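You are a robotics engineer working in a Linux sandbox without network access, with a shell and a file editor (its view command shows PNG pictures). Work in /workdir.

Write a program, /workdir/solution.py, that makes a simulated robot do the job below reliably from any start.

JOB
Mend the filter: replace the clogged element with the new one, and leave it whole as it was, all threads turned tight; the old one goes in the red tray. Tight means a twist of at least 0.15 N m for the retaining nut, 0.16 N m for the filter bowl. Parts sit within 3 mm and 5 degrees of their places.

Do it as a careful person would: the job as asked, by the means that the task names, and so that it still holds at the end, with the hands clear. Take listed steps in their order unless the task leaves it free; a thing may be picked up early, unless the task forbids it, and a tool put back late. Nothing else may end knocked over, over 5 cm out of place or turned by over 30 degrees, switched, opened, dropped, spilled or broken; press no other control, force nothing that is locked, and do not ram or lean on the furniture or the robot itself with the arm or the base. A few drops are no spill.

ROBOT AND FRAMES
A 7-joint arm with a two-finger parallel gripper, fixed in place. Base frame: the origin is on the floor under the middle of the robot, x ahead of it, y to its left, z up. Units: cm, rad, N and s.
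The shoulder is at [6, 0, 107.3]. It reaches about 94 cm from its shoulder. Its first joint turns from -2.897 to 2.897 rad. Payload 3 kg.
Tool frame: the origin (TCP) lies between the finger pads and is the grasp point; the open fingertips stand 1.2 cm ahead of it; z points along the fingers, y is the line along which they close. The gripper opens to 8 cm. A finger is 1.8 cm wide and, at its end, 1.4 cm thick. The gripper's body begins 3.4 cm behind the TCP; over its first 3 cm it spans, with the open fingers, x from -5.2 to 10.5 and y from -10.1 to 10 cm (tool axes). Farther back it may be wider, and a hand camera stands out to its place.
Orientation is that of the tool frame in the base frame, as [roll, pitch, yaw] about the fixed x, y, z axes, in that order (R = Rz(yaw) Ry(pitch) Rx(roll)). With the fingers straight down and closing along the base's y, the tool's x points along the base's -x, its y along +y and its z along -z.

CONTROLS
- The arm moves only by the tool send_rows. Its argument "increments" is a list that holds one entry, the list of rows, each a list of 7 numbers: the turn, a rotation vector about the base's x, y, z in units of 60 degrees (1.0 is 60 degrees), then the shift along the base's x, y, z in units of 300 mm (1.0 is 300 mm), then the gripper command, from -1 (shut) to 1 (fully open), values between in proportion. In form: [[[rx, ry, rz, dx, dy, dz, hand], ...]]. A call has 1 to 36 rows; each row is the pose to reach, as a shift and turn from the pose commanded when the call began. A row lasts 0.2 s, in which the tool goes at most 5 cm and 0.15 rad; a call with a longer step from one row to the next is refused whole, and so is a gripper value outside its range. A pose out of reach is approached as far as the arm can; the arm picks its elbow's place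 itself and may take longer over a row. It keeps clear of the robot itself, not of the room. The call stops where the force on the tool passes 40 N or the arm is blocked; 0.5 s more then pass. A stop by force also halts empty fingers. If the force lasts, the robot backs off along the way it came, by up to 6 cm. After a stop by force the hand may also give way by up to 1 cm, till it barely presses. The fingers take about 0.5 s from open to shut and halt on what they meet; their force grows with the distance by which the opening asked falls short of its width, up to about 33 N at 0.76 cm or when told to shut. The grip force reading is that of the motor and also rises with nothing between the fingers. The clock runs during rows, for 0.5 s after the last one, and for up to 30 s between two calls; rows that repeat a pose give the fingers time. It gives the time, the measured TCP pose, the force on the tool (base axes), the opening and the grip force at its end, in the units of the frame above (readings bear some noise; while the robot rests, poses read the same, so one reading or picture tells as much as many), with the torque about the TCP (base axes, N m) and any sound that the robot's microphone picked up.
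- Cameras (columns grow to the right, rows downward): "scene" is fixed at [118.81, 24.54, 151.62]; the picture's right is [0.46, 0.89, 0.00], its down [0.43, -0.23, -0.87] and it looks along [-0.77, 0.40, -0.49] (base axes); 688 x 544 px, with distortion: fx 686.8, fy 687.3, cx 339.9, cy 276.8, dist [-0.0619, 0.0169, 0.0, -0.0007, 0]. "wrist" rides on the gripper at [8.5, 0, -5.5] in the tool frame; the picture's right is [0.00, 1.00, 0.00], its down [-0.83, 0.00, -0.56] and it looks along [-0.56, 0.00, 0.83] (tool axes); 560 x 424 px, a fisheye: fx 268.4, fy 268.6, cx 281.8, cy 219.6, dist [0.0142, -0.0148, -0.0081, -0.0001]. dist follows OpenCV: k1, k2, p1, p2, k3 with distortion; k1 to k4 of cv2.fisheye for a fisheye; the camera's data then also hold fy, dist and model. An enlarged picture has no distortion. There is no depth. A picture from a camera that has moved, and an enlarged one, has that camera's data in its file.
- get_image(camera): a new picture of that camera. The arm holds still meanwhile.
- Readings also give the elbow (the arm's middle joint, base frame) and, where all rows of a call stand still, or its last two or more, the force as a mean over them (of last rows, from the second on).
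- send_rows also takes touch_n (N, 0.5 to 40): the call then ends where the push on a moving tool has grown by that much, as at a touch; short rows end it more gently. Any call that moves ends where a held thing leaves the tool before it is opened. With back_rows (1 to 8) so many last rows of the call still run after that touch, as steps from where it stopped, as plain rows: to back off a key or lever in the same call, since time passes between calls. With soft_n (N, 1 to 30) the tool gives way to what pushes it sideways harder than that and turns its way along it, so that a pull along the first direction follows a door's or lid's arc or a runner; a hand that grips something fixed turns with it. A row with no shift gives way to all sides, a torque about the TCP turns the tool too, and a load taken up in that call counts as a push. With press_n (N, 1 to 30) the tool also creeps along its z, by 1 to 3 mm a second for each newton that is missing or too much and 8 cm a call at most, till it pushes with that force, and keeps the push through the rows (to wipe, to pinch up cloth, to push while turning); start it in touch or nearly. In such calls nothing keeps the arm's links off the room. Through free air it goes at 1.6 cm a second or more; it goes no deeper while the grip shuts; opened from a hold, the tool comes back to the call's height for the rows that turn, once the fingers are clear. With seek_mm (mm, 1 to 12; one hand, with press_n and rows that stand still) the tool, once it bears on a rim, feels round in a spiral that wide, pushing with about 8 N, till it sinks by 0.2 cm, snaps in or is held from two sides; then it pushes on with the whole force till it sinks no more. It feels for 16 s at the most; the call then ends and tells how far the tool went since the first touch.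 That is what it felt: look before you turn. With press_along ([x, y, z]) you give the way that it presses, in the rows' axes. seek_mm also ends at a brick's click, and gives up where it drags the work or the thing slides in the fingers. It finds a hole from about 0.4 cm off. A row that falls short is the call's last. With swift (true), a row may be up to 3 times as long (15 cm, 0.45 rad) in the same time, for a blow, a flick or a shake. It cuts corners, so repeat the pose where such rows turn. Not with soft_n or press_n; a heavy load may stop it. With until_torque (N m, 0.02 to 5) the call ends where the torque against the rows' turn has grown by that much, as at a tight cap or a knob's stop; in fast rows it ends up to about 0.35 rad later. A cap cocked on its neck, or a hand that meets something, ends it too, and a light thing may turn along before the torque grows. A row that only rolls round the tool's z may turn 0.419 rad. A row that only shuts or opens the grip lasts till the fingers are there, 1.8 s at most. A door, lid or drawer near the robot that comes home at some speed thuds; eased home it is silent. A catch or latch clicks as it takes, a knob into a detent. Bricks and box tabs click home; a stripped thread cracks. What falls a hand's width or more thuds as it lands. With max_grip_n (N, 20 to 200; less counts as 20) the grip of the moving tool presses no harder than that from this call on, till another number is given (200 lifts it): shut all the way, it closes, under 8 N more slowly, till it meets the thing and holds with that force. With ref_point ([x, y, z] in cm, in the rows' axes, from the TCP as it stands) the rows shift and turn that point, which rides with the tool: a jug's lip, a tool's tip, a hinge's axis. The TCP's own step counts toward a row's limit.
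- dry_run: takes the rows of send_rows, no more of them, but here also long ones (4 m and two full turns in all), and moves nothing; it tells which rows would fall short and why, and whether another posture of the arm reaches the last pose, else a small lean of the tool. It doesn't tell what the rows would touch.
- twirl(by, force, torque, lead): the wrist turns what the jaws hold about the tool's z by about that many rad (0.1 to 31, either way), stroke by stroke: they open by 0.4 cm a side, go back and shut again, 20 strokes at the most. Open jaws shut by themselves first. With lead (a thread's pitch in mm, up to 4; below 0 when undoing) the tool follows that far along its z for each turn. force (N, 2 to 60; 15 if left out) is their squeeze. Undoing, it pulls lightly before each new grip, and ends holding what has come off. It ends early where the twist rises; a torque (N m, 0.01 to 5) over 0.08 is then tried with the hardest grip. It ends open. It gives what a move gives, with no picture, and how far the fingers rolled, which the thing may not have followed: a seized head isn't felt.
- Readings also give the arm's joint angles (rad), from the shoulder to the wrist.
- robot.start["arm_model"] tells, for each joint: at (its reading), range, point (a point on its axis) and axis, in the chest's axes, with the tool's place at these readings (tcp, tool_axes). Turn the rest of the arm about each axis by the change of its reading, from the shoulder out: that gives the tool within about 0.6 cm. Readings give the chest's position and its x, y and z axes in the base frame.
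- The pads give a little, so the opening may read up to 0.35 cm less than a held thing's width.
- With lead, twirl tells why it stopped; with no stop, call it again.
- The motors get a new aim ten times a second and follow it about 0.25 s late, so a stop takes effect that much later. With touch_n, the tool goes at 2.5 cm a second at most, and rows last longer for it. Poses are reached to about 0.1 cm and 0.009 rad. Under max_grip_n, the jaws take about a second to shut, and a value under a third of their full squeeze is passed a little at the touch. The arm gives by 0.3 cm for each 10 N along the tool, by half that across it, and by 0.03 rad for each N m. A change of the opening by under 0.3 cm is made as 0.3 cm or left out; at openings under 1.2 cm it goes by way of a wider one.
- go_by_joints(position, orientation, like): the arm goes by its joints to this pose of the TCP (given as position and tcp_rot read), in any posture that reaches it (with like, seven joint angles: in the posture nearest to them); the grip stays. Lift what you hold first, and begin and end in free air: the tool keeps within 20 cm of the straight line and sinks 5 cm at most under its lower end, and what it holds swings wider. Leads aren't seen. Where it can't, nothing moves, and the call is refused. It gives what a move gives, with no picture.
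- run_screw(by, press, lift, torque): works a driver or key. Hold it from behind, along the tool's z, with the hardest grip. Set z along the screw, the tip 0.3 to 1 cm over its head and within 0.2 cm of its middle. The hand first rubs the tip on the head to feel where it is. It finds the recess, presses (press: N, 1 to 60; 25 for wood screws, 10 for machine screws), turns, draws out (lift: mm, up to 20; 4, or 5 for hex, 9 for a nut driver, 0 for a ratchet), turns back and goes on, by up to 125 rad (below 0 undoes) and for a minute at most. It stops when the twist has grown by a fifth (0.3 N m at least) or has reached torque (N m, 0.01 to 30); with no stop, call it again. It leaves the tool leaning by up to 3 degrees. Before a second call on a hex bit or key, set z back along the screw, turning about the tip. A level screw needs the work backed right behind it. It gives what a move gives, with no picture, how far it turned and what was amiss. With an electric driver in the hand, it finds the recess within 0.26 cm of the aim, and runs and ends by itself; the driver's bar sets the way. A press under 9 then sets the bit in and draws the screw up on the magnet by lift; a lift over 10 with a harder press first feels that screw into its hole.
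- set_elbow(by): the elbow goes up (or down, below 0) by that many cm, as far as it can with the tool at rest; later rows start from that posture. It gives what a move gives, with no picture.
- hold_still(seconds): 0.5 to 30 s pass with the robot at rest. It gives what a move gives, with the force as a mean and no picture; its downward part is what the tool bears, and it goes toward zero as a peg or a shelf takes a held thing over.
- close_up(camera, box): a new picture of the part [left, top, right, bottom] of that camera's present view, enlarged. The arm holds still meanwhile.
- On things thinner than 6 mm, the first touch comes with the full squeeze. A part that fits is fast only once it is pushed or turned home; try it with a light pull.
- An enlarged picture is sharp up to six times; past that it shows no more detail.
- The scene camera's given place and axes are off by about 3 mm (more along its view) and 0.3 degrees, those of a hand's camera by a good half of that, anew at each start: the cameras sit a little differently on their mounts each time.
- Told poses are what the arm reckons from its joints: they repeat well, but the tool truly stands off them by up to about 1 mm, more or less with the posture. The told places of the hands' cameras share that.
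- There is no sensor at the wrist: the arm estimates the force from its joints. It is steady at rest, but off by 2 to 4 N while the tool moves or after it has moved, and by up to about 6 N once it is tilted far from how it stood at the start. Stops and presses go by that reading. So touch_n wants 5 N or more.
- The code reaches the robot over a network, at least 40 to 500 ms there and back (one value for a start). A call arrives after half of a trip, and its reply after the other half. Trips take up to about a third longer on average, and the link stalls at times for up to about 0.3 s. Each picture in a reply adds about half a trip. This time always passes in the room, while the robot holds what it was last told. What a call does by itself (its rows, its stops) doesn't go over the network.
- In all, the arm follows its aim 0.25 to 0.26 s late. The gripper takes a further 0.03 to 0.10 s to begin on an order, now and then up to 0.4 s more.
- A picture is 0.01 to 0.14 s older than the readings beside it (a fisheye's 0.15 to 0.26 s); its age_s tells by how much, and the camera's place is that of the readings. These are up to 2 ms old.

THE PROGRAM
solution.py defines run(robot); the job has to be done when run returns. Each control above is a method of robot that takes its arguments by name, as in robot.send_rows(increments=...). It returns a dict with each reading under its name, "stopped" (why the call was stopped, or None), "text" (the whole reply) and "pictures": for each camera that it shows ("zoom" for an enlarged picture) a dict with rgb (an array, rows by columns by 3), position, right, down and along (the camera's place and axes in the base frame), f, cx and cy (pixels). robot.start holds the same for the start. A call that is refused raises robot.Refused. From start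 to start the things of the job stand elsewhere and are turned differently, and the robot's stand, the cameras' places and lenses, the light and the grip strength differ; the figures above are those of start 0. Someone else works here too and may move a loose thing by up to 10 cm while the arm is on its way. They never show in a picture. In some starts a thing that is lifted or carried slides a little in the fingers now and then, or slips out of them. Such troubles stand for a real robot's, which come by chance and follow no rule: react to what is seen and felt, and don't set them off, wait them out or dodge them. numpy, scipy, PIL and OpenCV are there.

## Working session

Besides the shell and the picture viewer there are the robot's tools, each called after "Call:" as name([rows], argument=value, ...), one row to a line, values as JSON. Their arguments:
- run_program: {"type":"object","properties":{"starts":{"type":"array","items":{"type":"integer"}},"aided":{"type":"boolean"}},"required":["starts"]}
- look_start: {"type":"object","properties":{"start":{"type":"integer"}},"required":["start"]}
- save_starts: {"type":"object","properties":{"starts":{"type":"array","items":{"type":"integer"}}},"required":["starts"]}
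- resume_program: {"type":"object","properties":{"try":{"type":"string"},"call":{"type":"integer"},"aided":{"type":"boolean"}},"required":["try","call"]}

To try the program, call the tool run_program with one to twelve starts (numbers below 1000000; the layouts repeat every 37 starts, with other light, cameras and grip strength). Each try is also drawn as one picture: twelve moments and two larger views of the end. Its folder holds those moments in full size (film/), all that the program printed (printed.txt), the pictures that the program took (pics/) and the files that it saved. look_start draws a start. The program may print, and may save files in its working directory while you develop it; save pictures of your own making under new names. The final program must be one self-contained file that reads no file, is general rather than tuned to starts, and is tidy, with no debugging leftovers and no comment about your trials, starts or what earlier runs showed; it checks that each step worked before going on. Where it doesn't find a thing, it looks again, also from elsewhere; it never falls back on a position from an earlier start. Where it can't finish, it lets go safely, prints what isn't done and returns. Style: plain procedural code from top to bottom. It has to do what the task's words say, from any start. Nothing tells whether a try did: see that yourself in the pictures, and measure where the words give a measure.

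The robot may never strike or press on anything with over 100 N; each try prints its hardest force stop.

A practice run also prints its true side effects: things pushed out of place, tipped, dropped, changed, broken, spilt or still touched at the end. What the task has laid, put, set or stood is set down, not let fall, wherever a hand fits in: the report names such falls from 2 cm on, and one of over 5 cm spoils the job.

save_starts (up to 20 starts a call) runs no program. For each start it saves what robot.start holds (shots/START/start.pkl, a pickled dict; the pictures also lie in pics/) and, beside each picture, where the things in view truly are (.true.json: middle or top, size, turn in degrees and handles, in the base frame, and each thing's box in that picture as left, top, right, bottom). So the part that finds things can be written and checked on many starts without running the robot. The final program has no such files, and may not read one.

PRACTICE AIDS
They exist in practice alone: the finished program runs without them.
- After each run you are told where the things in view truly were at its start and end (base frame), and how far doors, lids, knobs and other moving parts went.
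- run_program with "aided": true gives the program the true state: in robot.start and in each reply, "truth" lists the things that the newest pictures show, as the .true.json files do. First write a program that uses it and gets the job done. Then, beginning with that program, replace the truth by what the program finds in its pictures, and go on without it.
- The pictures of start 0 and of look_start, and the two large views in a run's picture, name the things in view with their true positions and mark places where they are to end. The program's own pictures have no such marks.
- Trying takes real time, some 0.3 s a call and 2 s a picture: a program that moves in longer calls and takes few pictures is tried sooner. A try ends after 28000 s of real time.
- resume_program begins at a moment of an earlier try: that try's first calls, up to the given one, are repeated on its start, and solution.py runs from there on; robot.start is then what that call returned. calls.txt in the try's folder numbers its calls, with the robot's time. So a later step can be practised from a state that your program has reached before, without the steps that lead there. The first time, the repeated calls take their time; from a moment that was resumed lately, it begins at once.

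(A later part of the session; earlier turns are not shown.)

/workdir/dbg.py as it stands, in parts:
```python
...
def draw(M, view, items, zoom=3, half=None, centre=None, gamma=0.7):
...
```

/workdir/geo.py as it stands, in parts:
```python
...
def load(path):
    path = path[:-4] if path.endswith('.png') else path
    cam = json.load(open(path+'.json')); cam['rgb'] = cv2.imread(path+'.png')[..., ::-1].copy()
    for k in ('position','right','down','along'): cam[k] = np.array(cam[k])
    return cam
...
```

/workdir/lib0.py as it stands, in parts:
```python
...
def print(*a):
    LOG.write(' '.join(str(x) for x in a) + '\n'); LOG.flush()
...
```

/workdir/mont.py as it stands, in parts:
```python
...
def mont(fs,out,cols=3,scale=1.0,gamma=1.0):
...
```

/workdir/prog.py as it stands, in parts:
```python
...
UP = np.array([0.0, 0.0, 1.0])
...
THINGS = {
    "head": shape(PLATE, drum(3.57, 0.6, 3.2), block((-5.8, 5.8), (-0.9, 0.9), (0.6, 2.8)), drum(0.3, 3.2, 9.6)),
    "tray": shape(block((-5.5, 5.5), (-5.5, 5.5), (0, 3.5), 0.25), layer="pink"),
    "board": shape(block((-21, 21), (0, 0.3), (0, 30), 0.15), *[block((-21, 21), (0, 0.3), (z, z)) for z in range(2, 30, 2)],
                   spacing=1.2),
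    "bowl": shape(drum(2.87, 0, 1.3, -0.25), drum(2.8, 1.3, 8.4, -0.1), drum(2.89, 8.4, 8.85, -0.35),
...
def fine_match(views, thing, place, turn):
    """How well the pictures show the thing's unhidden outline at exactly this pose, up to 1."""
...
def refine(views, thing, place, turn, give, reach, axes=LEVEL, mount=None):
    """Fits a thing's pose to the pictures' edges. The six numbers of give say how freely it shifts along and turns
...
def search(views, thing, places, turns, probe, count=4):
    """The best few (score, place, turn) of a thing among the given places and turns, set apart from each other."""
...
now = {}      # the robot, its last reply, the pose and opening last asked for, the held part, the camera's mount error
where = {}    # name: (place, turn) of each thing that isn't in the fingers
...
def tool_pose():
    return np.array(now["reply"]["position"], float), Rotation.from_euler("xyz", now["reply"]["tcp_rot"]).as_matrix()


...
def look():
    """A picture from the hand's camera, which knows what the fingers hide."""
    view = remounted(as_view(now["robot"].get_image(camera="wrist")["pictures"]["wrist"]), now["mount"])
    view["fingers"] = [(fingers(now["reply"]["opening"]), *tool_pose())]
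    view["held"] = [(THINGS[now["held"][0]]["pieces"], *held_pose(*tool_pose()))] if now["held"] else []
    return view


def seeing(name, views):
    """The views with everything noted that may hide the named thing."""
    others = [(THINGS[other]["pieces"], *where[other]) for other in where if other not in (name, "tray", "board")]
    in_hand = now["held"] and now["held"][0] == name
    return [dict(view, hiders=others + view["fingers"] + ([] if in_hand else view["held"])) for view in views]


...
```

```bash
cd /workdir; cut -c1-230 runs/017_start0/log.txt
```

```text
   0.0 > face [34.6, 67.5, 74.0]
   3.5    * go_by_joints (27.48 50.62 110.02) op 8.00 F (-0.60 0.00 1.10) T -0.01 q3 0.0 q7 0.0 el 139 
  40.2 filter [34.69, 68.05, 74.0] mount [-0.06, 0.02, 0.01, -0.41, 0.71, 0.65] true [34.7, 68.0, 82.7] tilt 0
  40.2 board ([28.82, 93.69, 74.0] ax[-0.09, 0.46, 0.88])
  40.2 > find tray [34.69, 68.05, 74.0] (. . . .)
  40.2  spot tray (0.79 [19.69, 70.1, 74.0] ax[0.0, 0.0, 1.0]) true [19.7, 70.0, 74.4] tilt None
  40.2 > find new element [34.69, 68.05, 74.0] (. . . .)
  40.2  spot new element (0.75 [38.79, 79.93, 76.63] ax[0.0, 0.01, 1.0]) true [38.8, 79.9, 76.6] tilt 0
  40.2 > take_off bowl
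  40.2  > reach_round bowl [34.69, 68.04, 87.7] ax[0.0, 0.0, -1.0]
  50.1   track head True 0.78 ([34.71, 68.1, 74.0] ax[0.0, 0.0, 1.0]) 
  50.1   height bowl -0.04 0.71 true [34.7, 68.0, 82.7] tilt 0
  51.4   track head True 0.77 ([34.71, 68.06, 74.0] ax[0.0, 0.0, 1.0]) 
  51.4   height bowl -0.04 0.69 true [34.7, 68.0, 82.7] tilt 0
  53.9   track head True 0.76 ([34.7, 68.04, 74.0] ax[0.0, 0.0, 1.0]) 
  53.9   height bowl -0.05 0.71 true [34.7, 68.0, 82.7] tilt 0
  57.2   track head True 0.75 ([34.69, 68.06, 74.0] ax[0.0, 0.0, 1.0]) 
  57.2   height bowl -0.03 0.75 true [34.7, 68.0, 82.7] tilt 0
  58.5  reach there [34.68, 68.05, 87.7]
 121.7    * twirl (34.72 67.99 88.16) op 5.09 F (-0.30 -0.60 0.30) T 0.09 q3 0.8 q7 -3.3 el 120  fingers rolled: -15.359 strokes: 6
 176.0    * twirl (34.72 67.86 88.89) op 3.26 F (-0.50 -0.90 -0.80) T 0.06 q3 0.8 q7 -3.4 el 120 it has come off its thread and is still held fingers rolled: -9.442 strokes: 6
 176.0  hold True 3.26 32.50
 176.0  > put_aside
 182.4   held bowl ([0.01, -0.02, 5.06] ax[-0.01, -0.0, -1.0]) score 0.75 ([48.52, 62.15, 90.41] ax[-0.01, 0.01, 1.0]) true [48.6, 62.1, 90.4] tilt 1
 183.9   held bowl ([0.01, -0.03, 5.07] ax[-0.01, -0.0, -1.0]) score 0.73 ([48.71, 62.1, 90.37] ax[-0.01, 0.01, 1.0]) true [48.7, 62.0, 90.4] tilt 1
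 191.9     * send_rows (48.69 62.03 84.59) op 3.26 F (-1.50 -0.60 2.00) T -0.04 q3 0.4 q7 -1.4 el 119 stopped in row 11: the force on the tool changed by as much 
 191.9   lower gap 0.02
 194.3   track bowl True 0.50 ([48.79, 61.94, 79.52] ax[-0.01, 0.01, 1.0]) true [48.8, 61.9, 79.5] tilt 0
 194.3 > take_off nut
 194.3  > reach_round nut [34.69, 68.04, 84.3] ax[0.0, 0.0, -1.0]
 197.6   track head True 0.79 ([34.72, 68.06, 74.0] ax[0.0, 0.0, 1.0]) 
 197.6   height nut 0.00 0.84 true [34.7, 68.0, 83.3] tilt 0
 198.9   track head True 0.76 ([34.69, 68.06, 74.0] ax[0.0, 0.0, 1.0]) 
 198.9   height nut 0.00 0.81 true [34.7, 68.0, 83.3] tilt 0
 201.8   track head True 0.77 ([34.71, 68.08, 74.0] ax[0.0, 0.0, 1.0]) 
 201.8   height nut 0.01 0.76 true [34.7, 68.0, 83.3] tilt 0
 204.8   track head True 0.79 ([34.7, 68.08, 74.0] ax[0.0, 0.0, 1.0]) 
 204.8   height nut 0.02 0.45 true [34.7, 68.0, 83.3] tilt 0
 206.1  reach there [34.67, 68.04, 84.27]
 268.2    * twirl (34.72 68.01 84.52) op 3.90 F (-1.20 -0.50 -0.20) T 0.00 q3 0.8 q7 -3.3 el 118  fingers rolled: -15.359 strokes: 6
 339.7    * twirl (34.71 67.93 84.75) op 3.87 F (-0.60 -0.20 1.10) T 0.02 q3 0.8 q7 -3.3 el 118  fingers rolled: -15.708 strokes: 6
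 382.7    * twirl (34.68 67.94 85.37) op 2.46 F (0.10 0.00 0.80) T -0.02 q3 0.8 q7 -3.3 el 119 it has come off its thread and is still held fingers rolled: -9.425 strokes: 4
 382.7  hold True 2.46 32.70
 382.7  > put_aside
 386.8   held nut ([-1.5, -0.02, 1.68] ax[0.42, -0.01, -0.91]) score 0.80 ([24.46, 56.45, 85.91] ax[0.07, 0.42, 0.91]) true [24.7, 58.0, 86.6] tilt 1
 388.8   held nut ([-1.56, -0.02, 1.74] ax[0.43, -0.01, -0.9]) score 0.81 ([24.67, 58.06, 85.88] ax[0.0, 0.0, 1.0]) true [24.9, 59.2, 87.3] tilt 26
 398.2   lower gap -0.69
 400.4   track nut True 0.88 ([24.12, 59.22, 74.21] ax[0.0, 0.0, 1.0]) true [24.3, 59.4, 74.9] tilt 0
 400.4 > discard_old_element
 400.4  grip [34.69, 68.04, 81.5] ax[0.0, 0.0, -1.0] roll -0.92
 400.4  > reach_round old element [34.69, 68.04, 81.5] ax[0.0, 0.0, -1.0]
 409.8   track head True 0.73 ([34.69, 68.07, 74.0] ax[0.0, 0.0, 1.0]) 
 409.8   height old element -0.04 0.98 true [34.7, 68.0, 79.8] tilt 0
 412.3   track head True 0.79 ([34.72, 68.06, 74.0] ax[0.0, 0.0, 1.0]) 
 412.3   height old element -0.01 0.99 true [34.7, 68.0, 79.8] tilt 0
 415.6   track head True 0.77 ([34.67, 68.08, 74.0] ax[0.0, 0.0, 1.0]) 
 415.6   height old element -0.03 0.99 true [34.7, 68.0, 79.8] tilt 0
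 419.1   track head True 0.75 ([34.7, 68.09, 74.0] ax[0.0, 0.0, 1.0]) 
 419.1   height old element -0.00 0.96 true [34.7, 68.0, 79.8] tilt 0
 420.3  reach there [34.75, 68.08, 81.54]
 421.6  hold True 3.94 33.20
 426.6  held old element ([-0.05, -0.02, 1.78] ax[-0.01, 0.0, -1.0]) score 0.99 ([19.74, 70.15, 88.42] ax[-0.01, 0.0, 1.0]) true [19.8, 70.0, 88.4] tilt 0
 427.9  held old element ([-0.05, -0.02, 1.75] ax[-0.01, 0.0, -1.0]) score 0.99 ([19.7, 70.04, 88.42] ax[-0.01, 0.0, 1.0]) true [19.8, 69.9, 88.4] tilt 0
 427.9  spot tray (0.94 [19.64, 70.07, 74.0] ax[0.0, 0.0, 1.0]) true [19.7, 70.0, 74.4] tilt None
 427.9  track tray True 0.94 ([19.64, 70.07, 74.0] ax[0.0, 0.0, 1.0]) true [19.7, 70.0, 74.4] tilt None
 436.9    * send_rows (19.66 70.03 78.75) op 3.94 F (0.20 -1.20 0.50) T 0.02 q3 0.4 q7 -0.8 el 120 stopped in row 10: the force on the tool changed by as much 
 436.9  lower gap 0.00
 439.1  track old element True 0.74 ([19.66, 70.11, 77.0] ax[-0.01, 0.01, 1.0]) true [19.7, 70.0, 77.0] tilt 0
 439.1 > put_on new element
 439.1  grip [38.79, 79.93, 78.33] ax[0.21, 0.37, -0.91] roll -2.98
 439.1  > reach_round new element [38.79, 79.93, 78.33] ax[0.21, 0.37, -0.91]
 446.3   track new element True 0.71 ([38.76, 79.99, 76.63] ax[0.0, 0.01, 1.0]) true [38.8, 79.9, 76.6] tilt 0
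 449.9   track new element True 0.75 ([38.78, 80.0, 76.63] ax[0.0, 0.01, 1.0]) true [38.8, 79.9, 76.6] tilt 0
 453.4   track new element True 0.75 ([38.76, 79.98, 76.63] ax[0.0, 0.01, 1.0]) true [38.8, 79.9, 76.6] tilt 0
 456.8   track new element True 0.72 ([38.81, 80.01, 76.63] ax[0.0, 0.01, 1.0]) true [38.8, 79.9, 76.6] tilt 0
 458.1  reach there [38.76, 79.94, 78.3]
 459.8  hold True 3.90 33.10
 459.8  > seat new element
 462.2     * send_rows (38.82 79.98 90.20) op 0.00 F (-0.30 1.60 -1.10) T 0.03 q3 0.6 q7 -2.7 el 113 stopped in row 9: the held thing left the tool; the commande
 462.2  ! seat Slipped()
 462.2  > after_slip
 466.3     * hold_still (38.83 79.98 90.19) op 8.00 F (-0.30 1.60 -1.00) T 0.04 q3 0.6 q7 -2.7 el 113 
 466.3   > find new element [38.83, 80.0, 88.54]
 479.3    spot new element (0.75 [37.62, 80.5, 76.59] ax[-0.0, 0.02, 1.0]) true [37.6, 80.5, 76.6] tilt 0
 479.3  grip [37.62, 80.5, 78.29] ax[0.21, 0.37, -0.91] roll -2.96
 479.3  > reach_round new element [37.62, 80.5, 78.29] ax[0.21, 0.37, -0.91]
 490.9   track new element True 0.71 ([37.58, 80.5, 76.59] ax[-0.0, 0.02, 1.0]) true [37.6, 80.5, 76.6] tilt 0
 494.6   track new element True 0.68 ([37.59, 80.52, 76.59] ax[-0.0, 0.02, 1.0]) true [37.6, 80.5, 76.6] tilt 0
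 498.0   track new element True 0.75 ([37.59, 80.51, 76.59] ax[-0.0, 0.02, 1.0]) true [37.6, 80.5, 76.6] tilt 0
 501.4   track new element True 0.72 ([37.59, 80.51, 76.59] ax[-0.0, 0.02, 1.0]) true [37.6, 80.5, 76.6] tilt 0
 502.7  reach there [37.54, 80.47, 78.28]
 503.9  hold True 3.90 33.30
 503.9  > seat new element
 510.1   held new element ([-1.7, -0.01, 1.22] ax[0.74, -0.01, -0.67]) score 0.76 ([33.57, 68.38, 88.35] ax[0.36, -0.09, 0.93]) true [34.6, 68.1, 88.5] tilt 1
 510.1   track head True 0.75 ([34.71, 68.02, 74.0] ax[0.0, 0.0, 1.0]) 
 512.0   held new element ([-1.82, -0.01, 1.38] ax[0.73, -0.01, -0.69]) score 0.87 ([34.8, 67.98, 88.22] ax[-0.02, -0.0, 1.0]) true [35.7, 67.7, 88.9] tilt 23
 512.0   track head True 0.72 ([34.67, 68.1, 74.0] ax[0.0, 0.0, 1.0]) 
 513.4   held new element ([-1.96, -0.01, 1.42] ax[0.74, -0.01, -0.67]) score 0.88 ([34.64, 68.18, 88.04] ax[0.01, -0.01, 1.0]) true [35.5, 67.9, 88.9] tilt 22
 513.4   track head True 0.74 ([34.74, 68.07, 74.0] ax[0.0, 0.0, 1.0]) 
 516.9     * send_rows (34.97 67.89 88.29) op 3.90 F (0.60 1.70 -0.30) T -0.09 q3 0.1 q7 -1.0 el 122 stopped in row 7: the force on the tool changed by as much a
 518.3   held new element ([-1.99, -0.01, 1.51] ax[0.74, -0.01, -0.68]) score 0.90 ([34.72, 68.0, 87.96] ax[-0.0, -0.01, 1.0]) true [35.6, 67.7, 88.9] tilt 22
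 518.3   track head True 0.77 ([34.73, 68.04, 74.0] ax[0.0, 0.0, 1.0]) 
 520.6     * send_rows (35.03 67.90 88.30) op 3.90 F (1.30 0.80 -0.90) T -0.06 q3 0.1 q7 -1.0 el 121 stopped in row 7: the force on the tool changed by as much a
 522.0   held new element ([-2.1, -0.01, 1.55] ax[0.74, -0.01, -0.67]) score 0.89 ([34.7, 68.03, 87.83] ax[0.0, -0.01, 1.0]) true [35.6, 67.8, 88.9] tilt 23
 522.0   track head True 0.74 ([34.72, 68.04, 74.0] ax[0.0, 0.0, 1.0]) 
 524.3     * send_rows (35.00 67.92 88.29) op 3.90 F (0.80 1.30 -0.30) T -0.04 q3 0.1 q7 -1.0 el 121 stopped in row 6: the force on the tool changed by as much a
 525.7   held new element ([-2.12, -0.01, 1.55] ax[0.74, -0.01, -0.67]) score 0.90 ([34.69, 68.01, 87.83] ax[0.0, -0.01, 1.0]) true [35.6, 67.8, 88.9] tilt 23
 525.7   track head True 0.77 ([34.72, 68.06, 74.0] ax[0.0, 0.0, 1.0]) 
 528.0     * send_rows (35.01 67.93 88.30) op 3.90 F (1.30 1.30 -1.00) T -0.02 q3 0.1 q7 -1.0 el 121 stopped in row 6: the force on the tool changed by as much a
 529.4  > put_aside
 534.9   held new element ([-2.1, -0.01, 1.62] ax[0.74, -0.01, -0.67]) score 0.91 ([34.71, 58.1, 88.53] ax[-0.0, -0.0, 1.0]) true [35.1, 58.9, 89.6] tilt 23
 544.4     * send_rows (34.89 58.28 78.69) op 3.90 F (-1.10 2.20 -0.30) T 0.17 q3 0.5 q7 -0.7 el 125 stopped in row 12: the force on the tool changed by as much 
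 544.4   lower gap -0.56
 546.8   track new element False 0.17 ([34.76, 58.12, 76.04] ax[-0.0, -0.0, 1.0]) true [35.9, 60.3, 76.6] tilt 0
 546.8   > find new element [34.72, 58.06, 76.6]
 561.7    spot new element (0.63 [35.83, 60.37, 76.59] ax[0.01, 0.01, 1.0]) true [35.9, 60.3, 76.6] tilt 0
 561.7  grip [35.83, 60.37, 78.29] ax[0.24, 0.24, -0.94] roll -2.76
 561.7  > reach_round new element [35.83, 60.37, 78.29] ax[0.24, 0.24, -0.94]
 578.0   track new element True 0.70 ([35.82, 60.38, 76.59] ax[0.01, 0.01, 1.0]) true [35.9, 60.3, 76.6] tilt 0
 581.6   track new element True 0.77 ([35.82, 60.37, 76.59] ax[0.01, 0.01, 1.0]) true [35.9, 60.3, 76.6] tilt 0
 585.1   track new element True 0.74 ([35.83, 60.37, 76.59] ax[0.01, 0.01, 1.0]) true [35.9, 60.3, 76.6] tilt 0
 588.5   track new element True 0.77 ([35.84, 60.37, 76.59] ax[0.01, 0.01, 1.0]) true [35.9, 60.3, 76.6] tilt 0
 589.8  reach there [35.82, 60.37, 78.24]
 591.0  hold True 3.94 33.00
 591.0  > seat new element
 596.5   held new element ([-1.64, -0.01, 0.83] ax[0.75, 0.0, -0.67]) score 0.65 ([33.44, 68.41, 88.74] ax[0.45, -0.12, 0.89]) true [34.7, 68.1, 88.5] tilt 1
 596.5   track head True 0.73 ([34.72, 68.07, 74.0] ax[0.0, 0.0, 1.0]) 
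 598.5   held new element ([-2.69, -0.01, 0.81] ax[0.93, 0.0, -0.36]) score 0.82 ([34.14, 68.23, 87.93] ax[0.33, -0.09, 0.94]) true [36.0, 67.7, 89.1] tilt 29
 598.5   track head True 0.65 ([34.66, 68.07, 74.0] ax[0.0, 0.0, 1.0]) 
 600.4   held new element ([-2.76, -0.01, 0.92] ax[0.93, 0.0, -0.37]) score 0.87 ([34.64, 68.05, 87.83] ax[0.0, 0.01, 1.0]) true [36.0, 67.7, 89.7] tilt 48
 600.4   track head False 0.03 ([34.66, 68.07, 74.0] ax[0.0, 0.0, 1.0]) 
 603.9     * send_rows (34.97 68.07 86.14) op 3.94 F (3.10 1.90 -0.50) T -0.27 q3 -0.0 q7 -0.9 el 116 stopped in row 12: the force on the tool changed by as much 
 605.7   held new element ([-2.82, -0.01, 0.91] ax[0.93, 0.0, -0.36]) score 0.86 ([34.65, 68.03, 87.69] ax[0.01, 0.0, 1.0]) true [36.0, 67.7, 89.6] tilt 49
 605.7   track head False 0.00 ([34.66, 68.07, 74.0] ax[0.0, 0.0, 1.0]) 
 609.2     * send_rows (35.02 68.05 86.10) op 3.94 F (2.00 2.10 0.00) T -0.16 q3 -0.0 q7 -0.9 el 116 stopped in row 12: the force on the tool changed by as much 
 611.1   held new element ([-2.88, -0.01, 0.92] ax[0.93, 0.0, -0.36]) score 0.92 ([34.62, 68.06, 87.6] ax[0.01, 0.0, 1.0]) true [36.0, 67.7, 89.6] tilt 49
 611.1   track head False 0.03 ([34.66, 68.07, 74.0] ax[0.0, 0.0, 1.0]) 
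 614.6     * send_rows (34.99 67.99 86.08) op 3.94 F (3.00 1.10 -1.10) T -0.05 q3 -0.0 q7 -0.9 el 116 stopped in row 12: the force on the tool changed by as much 
 616.4   held new element ([-2.91, -0.01, 0.96] ax[0.94, 0.0, -0.35]) score 0.91 ([34.65, 68.01, 87.67] ax[0.01, -0.0, 1.0]) true [36.0, 67.6, 89.7] tilt 49
 616.4   track head False 0.13 ([34.66, 68.07, 74.0] ax[0.0, 0.0, 1.0]) 
 617.8   held new element ([-2.95, -0.0, 0.94] ax[0.94, 0.0, -0.35]) score 0.90 ([34.68, 68.11, 87.62] ax[0.02, -0.0, 1.0]) true [36.1, 67.7, 89.7] tilt 49
 617.8   track head False 0.13 ([34.66, 68.07, 74.0] ax[0.0, 0.0, 1.0]) 
 621.2     * send_rows (35.01 68.07 86.09) op 3.94 F (4.30 2.00 -0.60) T -0.25 q3 -0.0 q7 -0.9 el 116 stopped in row 12: the force on the tool changed by as much 
 623.0  > put_aside
 635.7   held new element ([-2.04, 0.01, -0.5] ax[1.0, 0.0, 0.09]) score 0.90 ([35.21, 57.15, 90.0] ax[-0.22, 0.38, 0.9]) true [34.0, 59.2, 90.7] tilt 49
 637.8   held new element ([-2.03, 0.02, -0.53] ax[1.0, 0.0, 0.1]) score 0.87 ([34.69, 58.09, 90.01] ax[-0.0, 0.01, 1.0]) true [33.7, 59.7, 91.7] tilt 75
 644.8     * send_rows (34.50 58.38 79.90) op 3.94 F (0.80 3.50 1.20) T 0.50 q3 1.0 q7 0.5 el 106 stopped in row 5: the force on the tool changed by as much a
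 644.8   lower gap 1.23
 644.8  ! put_aside Trouble('the hand has no room to put the new element down')
 644.8 ! put_on Trouble('the hand has no room to put the new element down')
 644.8 > withdraw
 644.8  > put_aside
 644.8  ! put_aside Trouble('the hand has no room to put the new element down')
 645.9    * send_rows (34.51 58.37 79.87) op 3.94 F (0.40 5.00 3.70) T 0.37 q3 1.0 q7 0.5 el 106 stopped in row 2: the force on the tool changed by as much a
 645.9  lower gap 3.80
 659.2 cpu 34.87
```

```bash
cd /workdir && ls runs/017_start0 runs/017_start0/pics | head -30; cat > held.py <<'E'
import sys,pickle,glob,numpy as np
from scipy.spatial.transform import Rotation
N={'bowl': 'filter bowl', 'nut': 'retaining nut', 'old element': 'clogged element', 'new element': 'new element'}
for d in sys.argv[1:]:
    S=pickle.load(open(d+'/shots.pkl','rb'))['shots']; last=None
    for k,s in enumerate(S):
        if s['held'] and s['camera']=='wrist':
            n=s['held'][0]; t=s['truth'].get(N[n])
            if not t: continue
            R=Rotation.from_euler('xyz',s['reply']['tcp_rot']).as_matrix(); p=np.array(s['reply']['position'])
            off=(np.array(t['centre'])-p)@R
            if last is None or last[0]!=n or np.linalg.norm(off-last[1])>.15:
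                print(d[-8:],k,n,'true off',off.round(2),'tilt',t['tilt'],'thought',s['held'][1].round(2))
                last=(n,off)
        else: last=None
E
python3 held.py runs/017_start*; python3 -c "
import pickle
S=pickle.load(open('/workdir/runs/017_start0/shots.pkl','rb'))['shots']
print(S[20]['truth'].get('retaining nut'), len(S))"
```

```text
runs/017_start0:
calls.txt
film
film.png
log.txt
pics
printed.txt
shots.pkl
solution.py

runs/017_start0/pics:
000_scene.json
000_scene.png
000_wrist.json
000_wrist.png
001_scene.json
001_scene.png
005_wrist.json
005_wrist.png
007_wrist.json
007_wrist.png
010_wrist.json
010_wrist.png
012_wrist.json
012_wrist.png
015_wrist.json
015_wrist.png
017_wrist.json
017_wrist.png
020_wrist.json
7_start0 13 bowl true off [ 0.1  -0.02  5.07] tilt 1 thought [0.17 0.   5.03]
7_start0 20 nut true off [ 0.07 -0.06  0.99] tilt 1 thought [0.13 0.   0.95]
7_start0 27 old element true off [0.1  0.04 1.8 ] tilt 0 thought [-0.05  0.    1.74]
7_start0 43 new element true off [-0.68  0.01  1.55] tilt 1 thought [-0.66  0.    1.55]
7_start0 59 new element true off [-0.52 -0.04  1.52] tilt 1 thought [-0.54  0.    1.54]
_start22 21 bowl true off [-0.08  0.06  5.89] tilt 0 thought [ 0.02 -0.    5.05]
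_start22 29 nut true off [-0.07 -0.07  1.01] tilt 1 thought [-0.03 -0.    1.06]
_start22 35 old element true off [ 0.29 -0.03  1.71] tilt 0 thought [ 0.16 -0.    1.71]
_start22 42 new element true off [-0.09 -0.04  1.77] tilt 0 thought [-0.04  0.    1.73]
_start22 46 new element true off [ 0.08 -0.01  1.66] tilt 0 thought [0.48 0.01 1.4 ]
_start22 47 new element true off [ 0.22 -0.09  1.73] tilt 1 thought [0.57 0.01 1.4 ]
_start22 51 new element true off [ 0.66 -0.03  1.56] tilt 4 thought [ 1.26 -0.01  1.19]
_start27 13 bowl true off [-0.    0.06  5.03] tilt 0 thought [0.01 0.   4.98]
_start27 19 nut true off [0.   0.04 1.07] tilt 1 thought [0.1  0.   0.97]
_start27 27 old element true off [0.19 0.01 1.65] tilt 0 thought [ 0.06 -0.    1.72]
_start27 36 new element true off [ 0.33 -0.01  1.68] tilt 0 thought [ 0.28 -0.    1.63]
7_start5 13 bowl true off [-0.04 -0.04  5.1 ] tilt 1 thought [-0.09 -0.    4.99]
7_start5 21 nut true off [-0.08  0.02  1.21] tilt 2 thought [-0.05 -0.    1.04]
7_start5 28 old element true off [ 0.02 -0.03  1.74] tilt 1 thought [-0.01  0.    1.78]
7_start5 36 new element true off [ 0.17 -0.01  1.63] tilt 0 thought [0.11 0.   1.71]
7_start5 53 nut true off [0.03 0.03 1.08] tilt 0 thought [ 0.11 -0.    0.98]
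7_start5 73 nut true off [-0.19 -0.05  1.07] tilt 0 thought [-0.03 -0.    1.  ]
{'name': 'retaining nut', 'centre': [24.7, 58.0, 86.6], 'size': [3.2, 3.0, 1.8], 'yaw': 151.0, 'tilt': 1, 'foot_top_z': [85.7, 87.5]} 68
```

```bash
cd /workdir && for s in 5 22 27; do echo == $s; grep -v "track head\|height \(bowl\|nut\|old\)\|track new element True\|twirl" runs/017_start$s/log.txt | cut -c1-200 | tail -n 42 ; done | awk 'NR<140'
```

```text
== 5
 512.6   track nut True 0.72 ([62.22, 23.62, 74.98] ax[-0.0, -0.0, 1.0]) true [62.2, 23.7, 74.9] tilt 0
 515.5   track nut True 0.71 ([62.28, 23.58, 74.98] ax[-0.0, -0.0, 1.0]) true [62.2, 23.7, 74.9] tilt 0
 516.6  reach there [62.15, 23.55, 75.97]
 517.8  hold True 2.47 25.90
 517.8  > seat nut
 523.0   held nut ([-1.4, 0.01, 1.62] ax[0.42, 0.0, -0.91]) score 0.81 ([47.1, 21.56, 86.06] ax[0.21, -0.37, 0.91]) true [47.8, 20.3, 86.6] tilt 0
 524.9   held nut ([-1.47, 0.03, 1.66] ax[0.43, 0.0, -0.9]) score 0.77 ([47.94, 20.4, 86.07] ax[-0.0, -0.01, 1.0]) true [48.5, 19.5, 87.2] tilt 25
 526.3   held nut ([-1.53, 0.04, 1.72] ax[0.44, 0.0, -0.9]) score 0.77 ([47.8, 20.26, 85.98] ax[0.01, -0.01, 1.0]) true [48.4, 19.3, 87.2] tilt 25
 527.6   held nut ([-1.62, 0.06, 1.76] ax[0.44, 0.0, -0.9]) score 0.77 ([47.9, 20.33, 85.88] ax[0.01, -0.02, 1.0]) true [48.5, 19.3, 87.2] tilt 25
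 528.9   held nut ([-1.62, 0.06, 1.8] ax[0.44, 0.0, -0.9]) score 0.79 ([47.97, 20.29, 85.86] ax[0.01, -0.02, 1.0]) true [48.6, 19.3, 87.2] tilt 25
 533.5     * send_rows (48.41 19.55 85.76) op 2.47 F (0.20 0.10 1.80) T -0.15 q3 0.4 q7 -0.8 el 136 stopped in row 12: the force on the tool changed by as much 
 533.5   lower gap -0.55
 535.9  > find nut [47.91, 20.32, 73.99]
 550.5   spot nut (0.73 [56.18, -4.11, 75.03] ax[0.0, 0.0, 1.0]) true [56.2, -4.2, 74.9] tilt 0
 550.5  grip [56.18, -4.11, 76.03] ax[-0.08, 0.02, -1.0] roll -2.97
 550.5  > reach_round nut [56.18, -4.11, 76.03] ax[-0.08, 0.02, -1.0]
 560.8   track nut True 0.75 ([56.19, -4.27, 75.03] ax[0.0, 0.0, 1.0]) true [56.2, -4.2, 74.9] tilt 0
 565.8   track nut True 0.62 ([56.25, -4.25, 75.03] ax[0.0, 0.0, 1.0]) true [56.2, -4.2, 74.9] tilt 0
 569.0     * send_rows (56.23 -4.42 79.03) op 4.86 F (-1.10 2.50 1.00) T 0.01 q3 0.2 q7 -2.9 el 132 stopped in row 7: the force on the tool changed by as much a
 569.0  reach blocked [56.23, -4.42, 79.03]
 570.2  > find nut [56.25, -4.25, 75.03]
 582.9   spot nut (0.89 [56.14, -4.21, 74.97] ax[-0.01, 0.01, 1.0]) true [56.2, -4.2, 74.9] tilt 0
 582.9  grip [56.14, -4.21, 75.97] ax[0.0, 0.09, -1.0] roll -1.69
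 582.9  > reach_round nut [56.14, -4.21, 75.97] ax[0.0, 0.09, -1.0]
 592.0   track nut True 0.75 ([56.15, -4.25, 74.97] ax[-0.01, 0.01, 1.0]) true [56.2, -4.2, 74.9] tilt 0
 596.9   track nut True 0.63 ([56.14, -4.31, 74.97] ax[-0.01, 0.01, 1.0]) true [56.2, -4.2, 74.9] tilt 0
 600.2   track nut True 0.64 ([56.13, -4.3, 74.97] ax[-0.01, 0.01, 1.0]) true [56.2, -4.2, 74.9] tilt 0
 603.2   track nut True 0.68 ([56.14, -4.33, 74.97] ax[-0.01, 0.01, 1.0]) true [56.2, -4.2, 74.9] tilt 0
 604.3  reach there [56.06, -4.45, 75.95]
 605.5  hold True 2.50 26.50
 605.5  > seat nut
 612.3   held nut ([-1.71, 0.0, 1.62] ax[0.37, 0.01, -0.93]) score 0.74 ([46.66, 21.37, 86.28] ax[0.31, -0.32, 0.9]) true [47.8, 20.3, 86.7] tilt 0
 614.2   held nut ([-2.35, 0.01, 2.08] ax[0.38, 0.01, -0.93]) score 0.80 ([47.62, 20.62, 85.64] ax[0.01, -0.01, 1.0]) true [48.8, 19.4, 87.4] tilt 26
 615.5   held nut ([-2.34, -0.0, 2.12] ax[0.37, 0.01, -0.93]) score 0.78 ([47.93, 20.3, 85.63] ax[0.01, -0.0, 1.0]) true [49.1, 19.1, 87.4] tilt 26
 615.5   held nut ([-2.36, -0.01, 2.14] ax[0.37, 0.01, -0.93]) score 0.77 ([47.93, 20.31, 85.61] ax[0.0, -0.0, 1.0]) true [49.1, 19.1, 87.4] tilt 26
 621.3   lower gap -0.67
 623.7  > find nut [47.95, 20.3, 73.99]
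 637.7   spot nut (0.76 [51.78, 3.33, 74.9] ax[0.0, 0.0, 1.0]) true [51.9, 3.3, 74.9] tilt 180
 637.7  grip None None roll False
 637.7 ! put_on Trouble("the hand can't get at the nut")
 637.7 > withdraw
 644.7 cpu 35.34
== 22
 474.1  > put_aside
 484.6   held nut ([-0.06, -0.03, 0.99] ax[0.01, 0.0, -1.0]) score 0.83 ([0.68, 68.03, 86.72] ax[0.0, 0.0, 1.0]) true [0.7, 68.0, 86.7] tilt 1
 493.0     * send_rows (0.66 68.06 75.90) op 2.46 F (1.40 -0.50 -0.70) T 0.09 q3 -0.0 q7 1.5 el 122 stopped in row 8: the force on the tool changed by as much a
 493.0   lower gap 0.01
 495.5   track nut True 0.90 ([0.71, 68.06, 74.91] ax[0.0, 0.0, 1.0]) true [0.8, 68.0, 74.9] tilt 0
 495.5 > discard_old_element
 495.5  grip [14.7, 78.02, 81.5] ax[-0.04, 0.08, -1.0] roll -0.65
 495.5  > reach_round old element [14.7, 78.02, 81.5] ax[-0.04, 0.08, -1.0]
 514.6  reach there [14.65, 78.08, 81.5]
 515.9  hold True 3.95 32.00
 520.7  held old element ([0.16, 0.02, 1.68] ax[-0.09, -0.0, -1.0]) score 1.00 ([-0.25, 78.94, 88.24] ax[0.01, 0.01, 1.0]) true [-0.2, 78.8, 88.2] tilt 0
 520.7  spot tray (0.72 [-0.32, 80.56, 74.0] ax[0.0, 0.0, 1.0]) true [-0.3, 80.0, 74.4] tilt None
 520.7  track tray True 0.72 ([-0.32, 80.56, 74.0] ax[0.0, 0.0, 1.0]) true [-0.3, 80.0, 74.4] tilt None
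 528.6    * send_rows (-0.22 78.95 78.71) op 3.95 F (1.30 0.80 -0.10) T 0.00 q3 0.2 q7 0.2 el 113 stopped in row 8: the force on the tool changed by as much a
 528.6  lower gap 0.02
 531.1  track old element True 0.97 ([-0.26, 78.95, 77.02] ax[0.01, 0.01, 1.0]) true [-0.2, 78.8, 77.0] tilt 0
 531.1 > put_on new element
 531.1  grip [9.51, 67.76, 78.3] ax[0.0, 0.0, -1.0] roll 1.00
 531.1  > reach_round new element [9.51, 67.76, 78.3] ax[0.0, 0.0, -1.0]
 549.6  reach there [9.43, 67.75, 78.33]
 550.9  hold True 3.92 31.40
 550.9  > seat new element
 555.8   held new element ([-0.09, -0.0, 1.73] ax[0.02, -0.0, -1.0]) score 0.73 ([14.66, 78.11, 88.24] ax[-0.01, -0.02, 1.0]) true [14.7, 78.1, 88.2] tilt 0
 557.2   held new element ([-0.09, 0.0, 1.72] ax[0.02, -0.0, -1.0]) score 0.75 ([14.66, 78.11, 88.26] ax[-0.0, -0.02, 1.0]) true [14.7, 78.1, 88.2] tilt 0
 561.4   held new element ([0.47, -0.0, 1.46] ax[-0.03, -0.0, -1.0]) score 0.86 ([14.53, 77.46, 81.25] ax[0.01, 0.03, 1.0]) true [14.7, 78.0, 81.0] tilt 0
 562.9   held new element ([0.48, 0.01, 1.4] ax[-0.05, -0.0, -1.0]) score 0.72 ([14.66, 77.94, 81.26] ax[0.01, 0.02, 1.0]) true [14.8, 78.4, 81.0] tilt 0
 564.3   held new element ([0.57, 0.01, 1.4] ax[-0.08, -0.0, -1.0]) score 0.72 ([14.65, 77.92, 81.23] ax[0.01, 0.02, 1.0]) true [14.8, 78.4, 81.0] tilt 0
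 567.3     * send_rows (14.83 78.50 82.53) op 3.86 F (-0.20 -2.60 -0.40) T 0.07 q3 0.1 q7 0.2 el 115 stopped in row 3: the force on the tool changed by as much a
 567.3   lower gap 1.29
 569.7   held new element ([0.22, -0.01, 1.66] ax[-0.08, -0.0, -1.0]) score 0.76 ([14.82, 78.41, 88.27] ax[-0.0, 0.0, 1.0]) true [14.9, 78.4, 88.2] tilt 1
 571.2   held new element ([0.2, 0.01, 1.7] ax[-0.07, -0.0, -1.0]) score 0.78 ([14.74, 78.1, 88.28] ax[-0.0, 0.0, 1.0]) true [14.7, 78.0, 88.3] tilt 1
 575.5   held new element ([0.88, 0.0, 1.36] ax[-0.12, -0.0, -0.99]) score 0.84 ([14.55, 77.42, 81.29] ax[0.01, 0.05, 1.0]) true [14.7, 78.0, 81.0] tilt 1
 577.0   held new element ([1.26, -0.01, 1.19] ax[-0.17, 0.0, -0.99]) score 0.72 ([14.51, 77.45, 81.32] ax[0.01, 0.05, 1.0]) true [14.8, 78.4, 80.9] tilt 0
 578.5  ! seat Trouble("the arm didn't get where it was sent (out of reach)")
 578.5 ! put_on Trouble("the arm didn't get where it was sent (out of reach)")
 578.5 > withdraw
 578.5  > put_aside
 582.6   held new element ([0.7, -0.01, 1.54] ax[-0.23, 0.0, -0.97]) score 0.76 ([15.16, 69.38, 88.2] ax[0.03, 0.04, 1.0]) true [15.2, 69.4, 88.2] tilt 4
 584.1   held new element ([0.72, 0.01, 1.57] ax[-0.23, 0.0, -0.97]) score 0.79 ([14.73, 68.1, 88.17] ax[0.0, 0.01, 1.0]) true [14.7, 68.0, 88.2] tilt 2
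 592.9     * send_rows (14.88 68.44 78.36) op 3.86 F (1.10 0.30 1.70) T 0.01 q3 0.0 q7 0.6 el 124 stopped in row 9: the force on the tool changed by as much a
 592.9   lower gap 0.06
 602.0 cpu 54.33
== 27
 389.3   lower gap -0.12
 391.6   track nut True 0.87 ([36.71, 58.03, 74.78] ax[-0.0, 0.01, 1.0]) true [36.7, 57.9, 74.9] tilt 0
 391.6 > discard_old_element
 391.6  grip [24.7, 68.02, 81.5] ax[0.0, 0.0, -1.0] roll -0.79
 391.6  > reach_round old element [24.7, 68.02, 81.5] ax[0.0, 0.0, -1.0]
 408.3  reach there [24.68, 68.12, 81.5]
 409.5  hold True 3.95 25.70
 414.7  held old element ([0.07, -0.03, 1.75] ax[-0.0, -0.0, -1.0]) score 0.99 ([9.62, 70.11, 88.2] ax[-0.0, 0.0, 1.0]) true [9.7, 70.0, 88.3] tilt 0
 416.1  held old element ([0.07, -0.04, 1.75] ax[-0.01, -0.0, -1.0]) score 1.00 ([9.63, 70.11, 88.2] ax[-0.01, 0.01, 1.0]) true [9.7, 70.0, 88.3] tilt 0
 417.5  held old element ([0.01, -0.06, 1.76] ax[-0.01, -0.0, -1.0]) score 0.99 ([9.63, 70.02, 88.19] ax[-0.01, 0.0, 1.0]) true [9.7, 69.9, 88.2] tilt 0
 417.5  spot tray (0.70 [9.45, 70.05, 74.0] ax[0.0, 0.0, 1.0]) true [9.7, 70.0, 74.4] tilt None
 417.5  track tray True 0.70 ([9.45, 70.05, 74.0] ax[0.0, 0.0, 1.0]) true [9.7, 70.0, 74.4] tilt None
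 425.9    * send_rows (9.64 70.02 78.71) op 3.95 F (2.00 1.10 -1.60) T 0.02 q3 0.5 q7 -0.8 el 120 stopped in row 10: the force on the tool changed by as much 
 425.9  lower gap -0.05
 428.4  track old element True 0.78 ([9.69, 70.02, 76.95] ax[-0.01, 0.01, 1.0]) true [9.7, 70.0, 77.0] tilt 0
 428.4 > put_on new element
 428.4  grip [16.78, 81.55, 78.29] ax[-0.04, 0.17, -0.98] roll -0.42
 428.4  > reach_round new element [16.78, 81.55, 78.29] ax[-0.04, 0.17, -0.98]
 447.0  reach there [16.72, 81.57, 78.25]
 448.3  hold True 3.92 25.00
 448.3  > seat new element
 453.9   held new element ([0.26, -0.05, 1.71] ax[-0.16, 0.0, -0.99]) score 0.77 ([24.74, 68.08, 88.18] ax[-0.01, -0.02, 1.0]) true [24.7, 68.0, 88.2] tilt 0
 458.1   held new element ([0.23, -0.06, 1.67] ax[-0.15, 0.0, -0.99]) score 0.79 ([24.75, 68.14, 81.01] ax[-0.01, -0.02, 1.0]) true [24.7, 68.1, 81.0] tilt 0
 459.6   held new element ([0.24, -0.06, 1.68] ax[-0.15, -0.0, -0.99]) score 0.80 ([24.66, 68.12, 81.01] ax[-0.01, -0.02, 1.0]) true [24.6, 68.1, 81.0] tilt 0
 463.9     * send_rows (24.62 68.06 81.49) op 3.92 F (1.00 0.50 0.60) T 0.19 q3 0.3 q7 -0.1 el 124 stopped in row 10: the force on the tool changed by as much 
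 463.9   lower gap 0.01
 466.6  height new element -0.03 0.81 true [24.7, 68.0, 79.8] tilt 0
 466.6 > put_on nut
 466.6  grip [36.71, 58.03, 75.78] ax[0.02, 0.08, -1.0] roll -0.23
 466.6  > reach_round nut [36.71, 58.03, 75.78] ax[0.02, 0.08, -1.0]
 471.4   track nut True 0.83 ([36.73, 58.02, 74.78] ax[-0.0, 0.01, 1.0]) true [36.7, 57.9, 74.9] tilt 0
 476.7   track nut True 0.86 ([36.76, 58.03, 74.78] ax[-0.0, 0.01, 1.0]) true [36.7, 57.9, 74.9] tilt 0
 480.2   track nut True 0.81 ([36.79, 58.07, 74.78] ax[-0.0, 0.01, 1.0]) true [36.7, 57.9, 74.9] tilt 0
 483.4   track nut True 0.82 ([36.79, 58.09, 74.78] ax[-0.0, 0.01, 1.0]) true [36.7, 57.9, 74.9] tilt 0
 484.7  reach there [36.81, 58.09, 75.81]
 485.6    * send_rows (36.80 58.10 75.85) op 2.52 F (1.20 0.40 -0.70) T 0.06 q3 0.2 q7 -0.0 el 124 stopped in row 1: the force on the tool passed its limit at  stops so far: 1, the hardest at 40 N
 485.6 ! put_on Trouble("the arm didn't get where it was sent (stopped in row 1: the force on the tool passed its limit at 40 N (the readings are from after the stop); the commanded pose is now the me
 485.6 > withdraw
 487.1    * send_rows (36.83 58.11 75.84) op 8.01 F (1.00 0.70 -1.60) T 0.12 q3 0.2 q7 -0.0 el 124  stops so far: 1, the hardest at 40 N
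 489.8    * send_rows (36.79 58.08 104.03) op 8.01 F (1.20 1.00 -2.00) T -0.04 q3 0.4 q7 -0.1 el 135  stops so far: 1, the hardest at 40 N
 491.9    * send_rows (35.07 54.80 103.97) op 8.01 F (-0.50 -0.20 -1.10) T -0.21 q3 0.5 q7 -0.7 el 136  stops so far: 1, the hardest at 40 N
 491.9 cpu 24.34
```

```bash
cd /workdir && cat > shots.py <<'E'
import sys,pickle,glob,json,os,warnings,numpy as np,cv2
warnings.simplefilter('ignore')
import prog as M
from prog import *
N={'bowl': 'filter bowl', 'nut': 'retaining nut', 'old element': 'clogged element', 'new element': 'new element','tray':'red tray'}
def shots(d):
    return pickle.load(open(d+'/shots.pkl','rb'))['shots']
def enter(d,s):
    """sets the program's state to that of the shot, gives the view"""
    f='%s/pics/%03d_%s'%(d,s['n'],s['camera'])
    pic=json.load(open(f+'.json')); pic['rgb']=cv2.imread(f+'.png')[...,::-1].copy()
    now.update(reply=s['reply'],held=s['held'],mount=s['mount']); now.setdefault('taken',np.zeros((0,3))); now.setdefault('clutter',np.zeros((0,3))); where.clear(); where.update(s['where'])
    class R:
        def get_image(self,camera): return {'pictures':{camera:pic}}
    now['robot']=R(); now['aim']=tool_pose()
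    return look()
E
cat runs/017_start0/pics/005_wrist.json | head -c 700; echo; cat > /tmp/h.py <<'E'
import sys; sys.path.insert(0,'/workdir')
from shots import *; from dbg import draw; from mont import mont
o=[]
for d in sorted(glob.glob('/workdir/runs/017_start*')):
    first=None
    for k,s in enumerate(shots(d)):
        if not s['held']: first=None; continue
        n=s['held'][0]; t=s['truth'].get(N[n])
        if first is None: first=s['held']
        if not t or t['tilt']>2: continue
        v=enter(d,s); tcp,tool=tool_pose(); th=THINGS[n]; V=seeing(n,[v])
        true=(np.array(t['centre'])-tcp)@tool; p0,R0=tcp+tool@first[1],tool@first[2]
        out=[]
        _,p,R=search(V,th,p0-np.arange(-.3,1.6,.1)[:,None]*UP,[R0],.2,1)[0]
        for give in ([.03,.05,.5,0,0,0],[.1,.05,.5,0,0,0],[.5,.05,.5,0,0,0]):
            p1,R1=refine(V,th,p,R,give,.25,tool)
            out.append('%s %.2f'%(((p1-tcp)@tool-true).round(2),fine_match(V,th,p1,R1)))
        print(d[-3:],k,n[:5],'z%.0f'%tcp[2],*out)
        if len(o)<12 and (k,d[-1]) in ((20,'0'),(43,'0'),(21,'2'),(42,'2'),(44,'2'),(53,'5'),(73,'5'),(19,'7')): o.append(draw(M,v,[(th,p1,R1)],3,70,p1))
mont(o,'/workdir/v/a.png',4)
E
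sed -n 1,30p dbg.py; python3 /tmp/h.py
```

```text
{"position": [26.28, 69.52, 109.48], "right": [0.2325, 0.9726, -0.0016], "down": [0.8028, -0.1909, 0.5649], "along": [0.549, -0.1325, -0.8252], "f": 268.4, "cx": 281.8, "cy": 219.6, "fy": 268.6, "dist": [0.0142, -0.0148, -0.0081, -0.0001], "model": "fisheye", "age_s": 0.243}
import cv2, numpy as np
from scipy.spatial.transform import Rotation
def draw(M, view, items, zoom=3, half=None, centre=None, gamma=0.7):
    im=(255*(view['rgb'][...,::-1]/255.)**gamma).astype(np.uint8)
    im=cv2.resize(im,None,fx=zoom,fy=zoom,interpolation=cv2.INTER_CUBIC)
    for thing,place,turn in items:
        P,n,t=M.open_outline(view,thing,np.array(place,float),turn)
        u,v,ok=M.project(view,P)
        for a,b,tt in zip(u[ok],v[ok],t[ok]):
            cv2.circle(im,(int((a+.5)*zoom*16-8),int((b+.5)*zoom*16-8)),22,(0,255,0) if tt<0 else (255,80,0),-1,cv2.LINE_AA,4)
    if half:
        u,v,ok=M.project(view,np.array([centre],float)); x,y=int(u[0]*zoom),int(v[0]*zoom)
        im=cv2.getRectSubPix(im,(2*half,2*half),(x,y))
    return im
CAM=np.array([[0,1,0],[-0.829,0,-0.559],[-0.559,0,0.829]]).T
def tool_of(view):
    R=Rotation.from_matrix(view['axes']@np.linalg.inv(CAM)).as_matrix()
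    return view['position']-R@[8.5,0,-5.5],RTraceback (most recent call last):
  File "/tmp/h.py", line 11, in <module>
    v=enter(d,s); tcp,tool=tool_pose(); th=THINGS[n]; V=seeing(n,[v])
  File "/workdir/shots.py", line 11, in enter
    pic=json.load(open(f+'.json')); pic['rgb']=cv2.imread(f+'.png')[...,::-1].copy()
                  ~~~~^^^^^^^^^^^
FileNotFoundError: [Errno 2] No such file or directory: '/workdir/runs/017_start0/pics/035_wrist.json'
```

```bash
cd /workdir && ls runs/017_start0/pics/*.png | wc -l; ls runs/017_start0/pics/*.png | xargs -n1 basename | tr '\n' ' ' | cut -c1-900; python3 -c "
import pickle
S=pickle.load(open('/workdir/runs/017_start0/shots.pkl','rb'))['shots']
print([s['n'] for s in S])"; head -5 runs/017_start0/calls.txt
```

```text
70
000_scene.png 000_wrist.png 001_scene.png 005_wrist.png 007_wrist.png 010_wrist.png 012_wrist.png 015_wrist.png 017_wrist.png 020_wrist.png 022_wrist.png 026_wrist.png 029_wrist.png 032_wrist.png 036_wrist.png 044_wrist.png 046_wrist.png 052_wrist.png 055_wrist.png 057_wrist.png 061_wrist.png 064_wrist.png 074_wrist.png 076_wrist.png 082_wrist.png 088_wrist.png 091_wrist.png 094_wrist.png 097_wrist.png 103_wrist.png 105_wrist.png 106_wrist.png 112_wrist.png 116_wrist.png 120_wrist.png 123_wrist.png 126_wrist.png 134_wrist.png 136_wrist.png 139_wrist.png 141_wrist.png 145_wrist.png 148_wrist.png 151_wrist.png 155_wrist.png 160_wrist.png 162_wrist.png 164_wrist.png 168_wrist.png 171_wrist.png 174_wrist.png 180_wrist.png 186_wrist.png 189_wrist.png 191_wrist.png 194_wrist.png 196_wrist.png 200_wrist.png 203_wrist.png 206_wrist.png 210_wrist.png 215_wrist.png 217_wrist.png 219_wrist.png 222_
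[1, 4, 6, 8, 10, 12, 14, 16, 18, 21, 23, 26, 29, 35, 37, 42, 45, 47, 50, 53, 60, 62, 68, 73, 76, 79, 82, 87, 89, 90, 96, 100, 103, 106, 109, 117, 119, 121, 123, 127, 130, 133, 136, 141, 143, 145, 149, 152, 155, 160, 166, 169, 171, 173, 175, 179, 182, 185, 188, 193, 195, 197, 200, 203, 206, 208, 215, 217]
1 0.1 s get_image
2 3.5 s go_by_joints
3 6.5 s send_rows
4 6.6 s get_image
5 9.7 s send_rows
```

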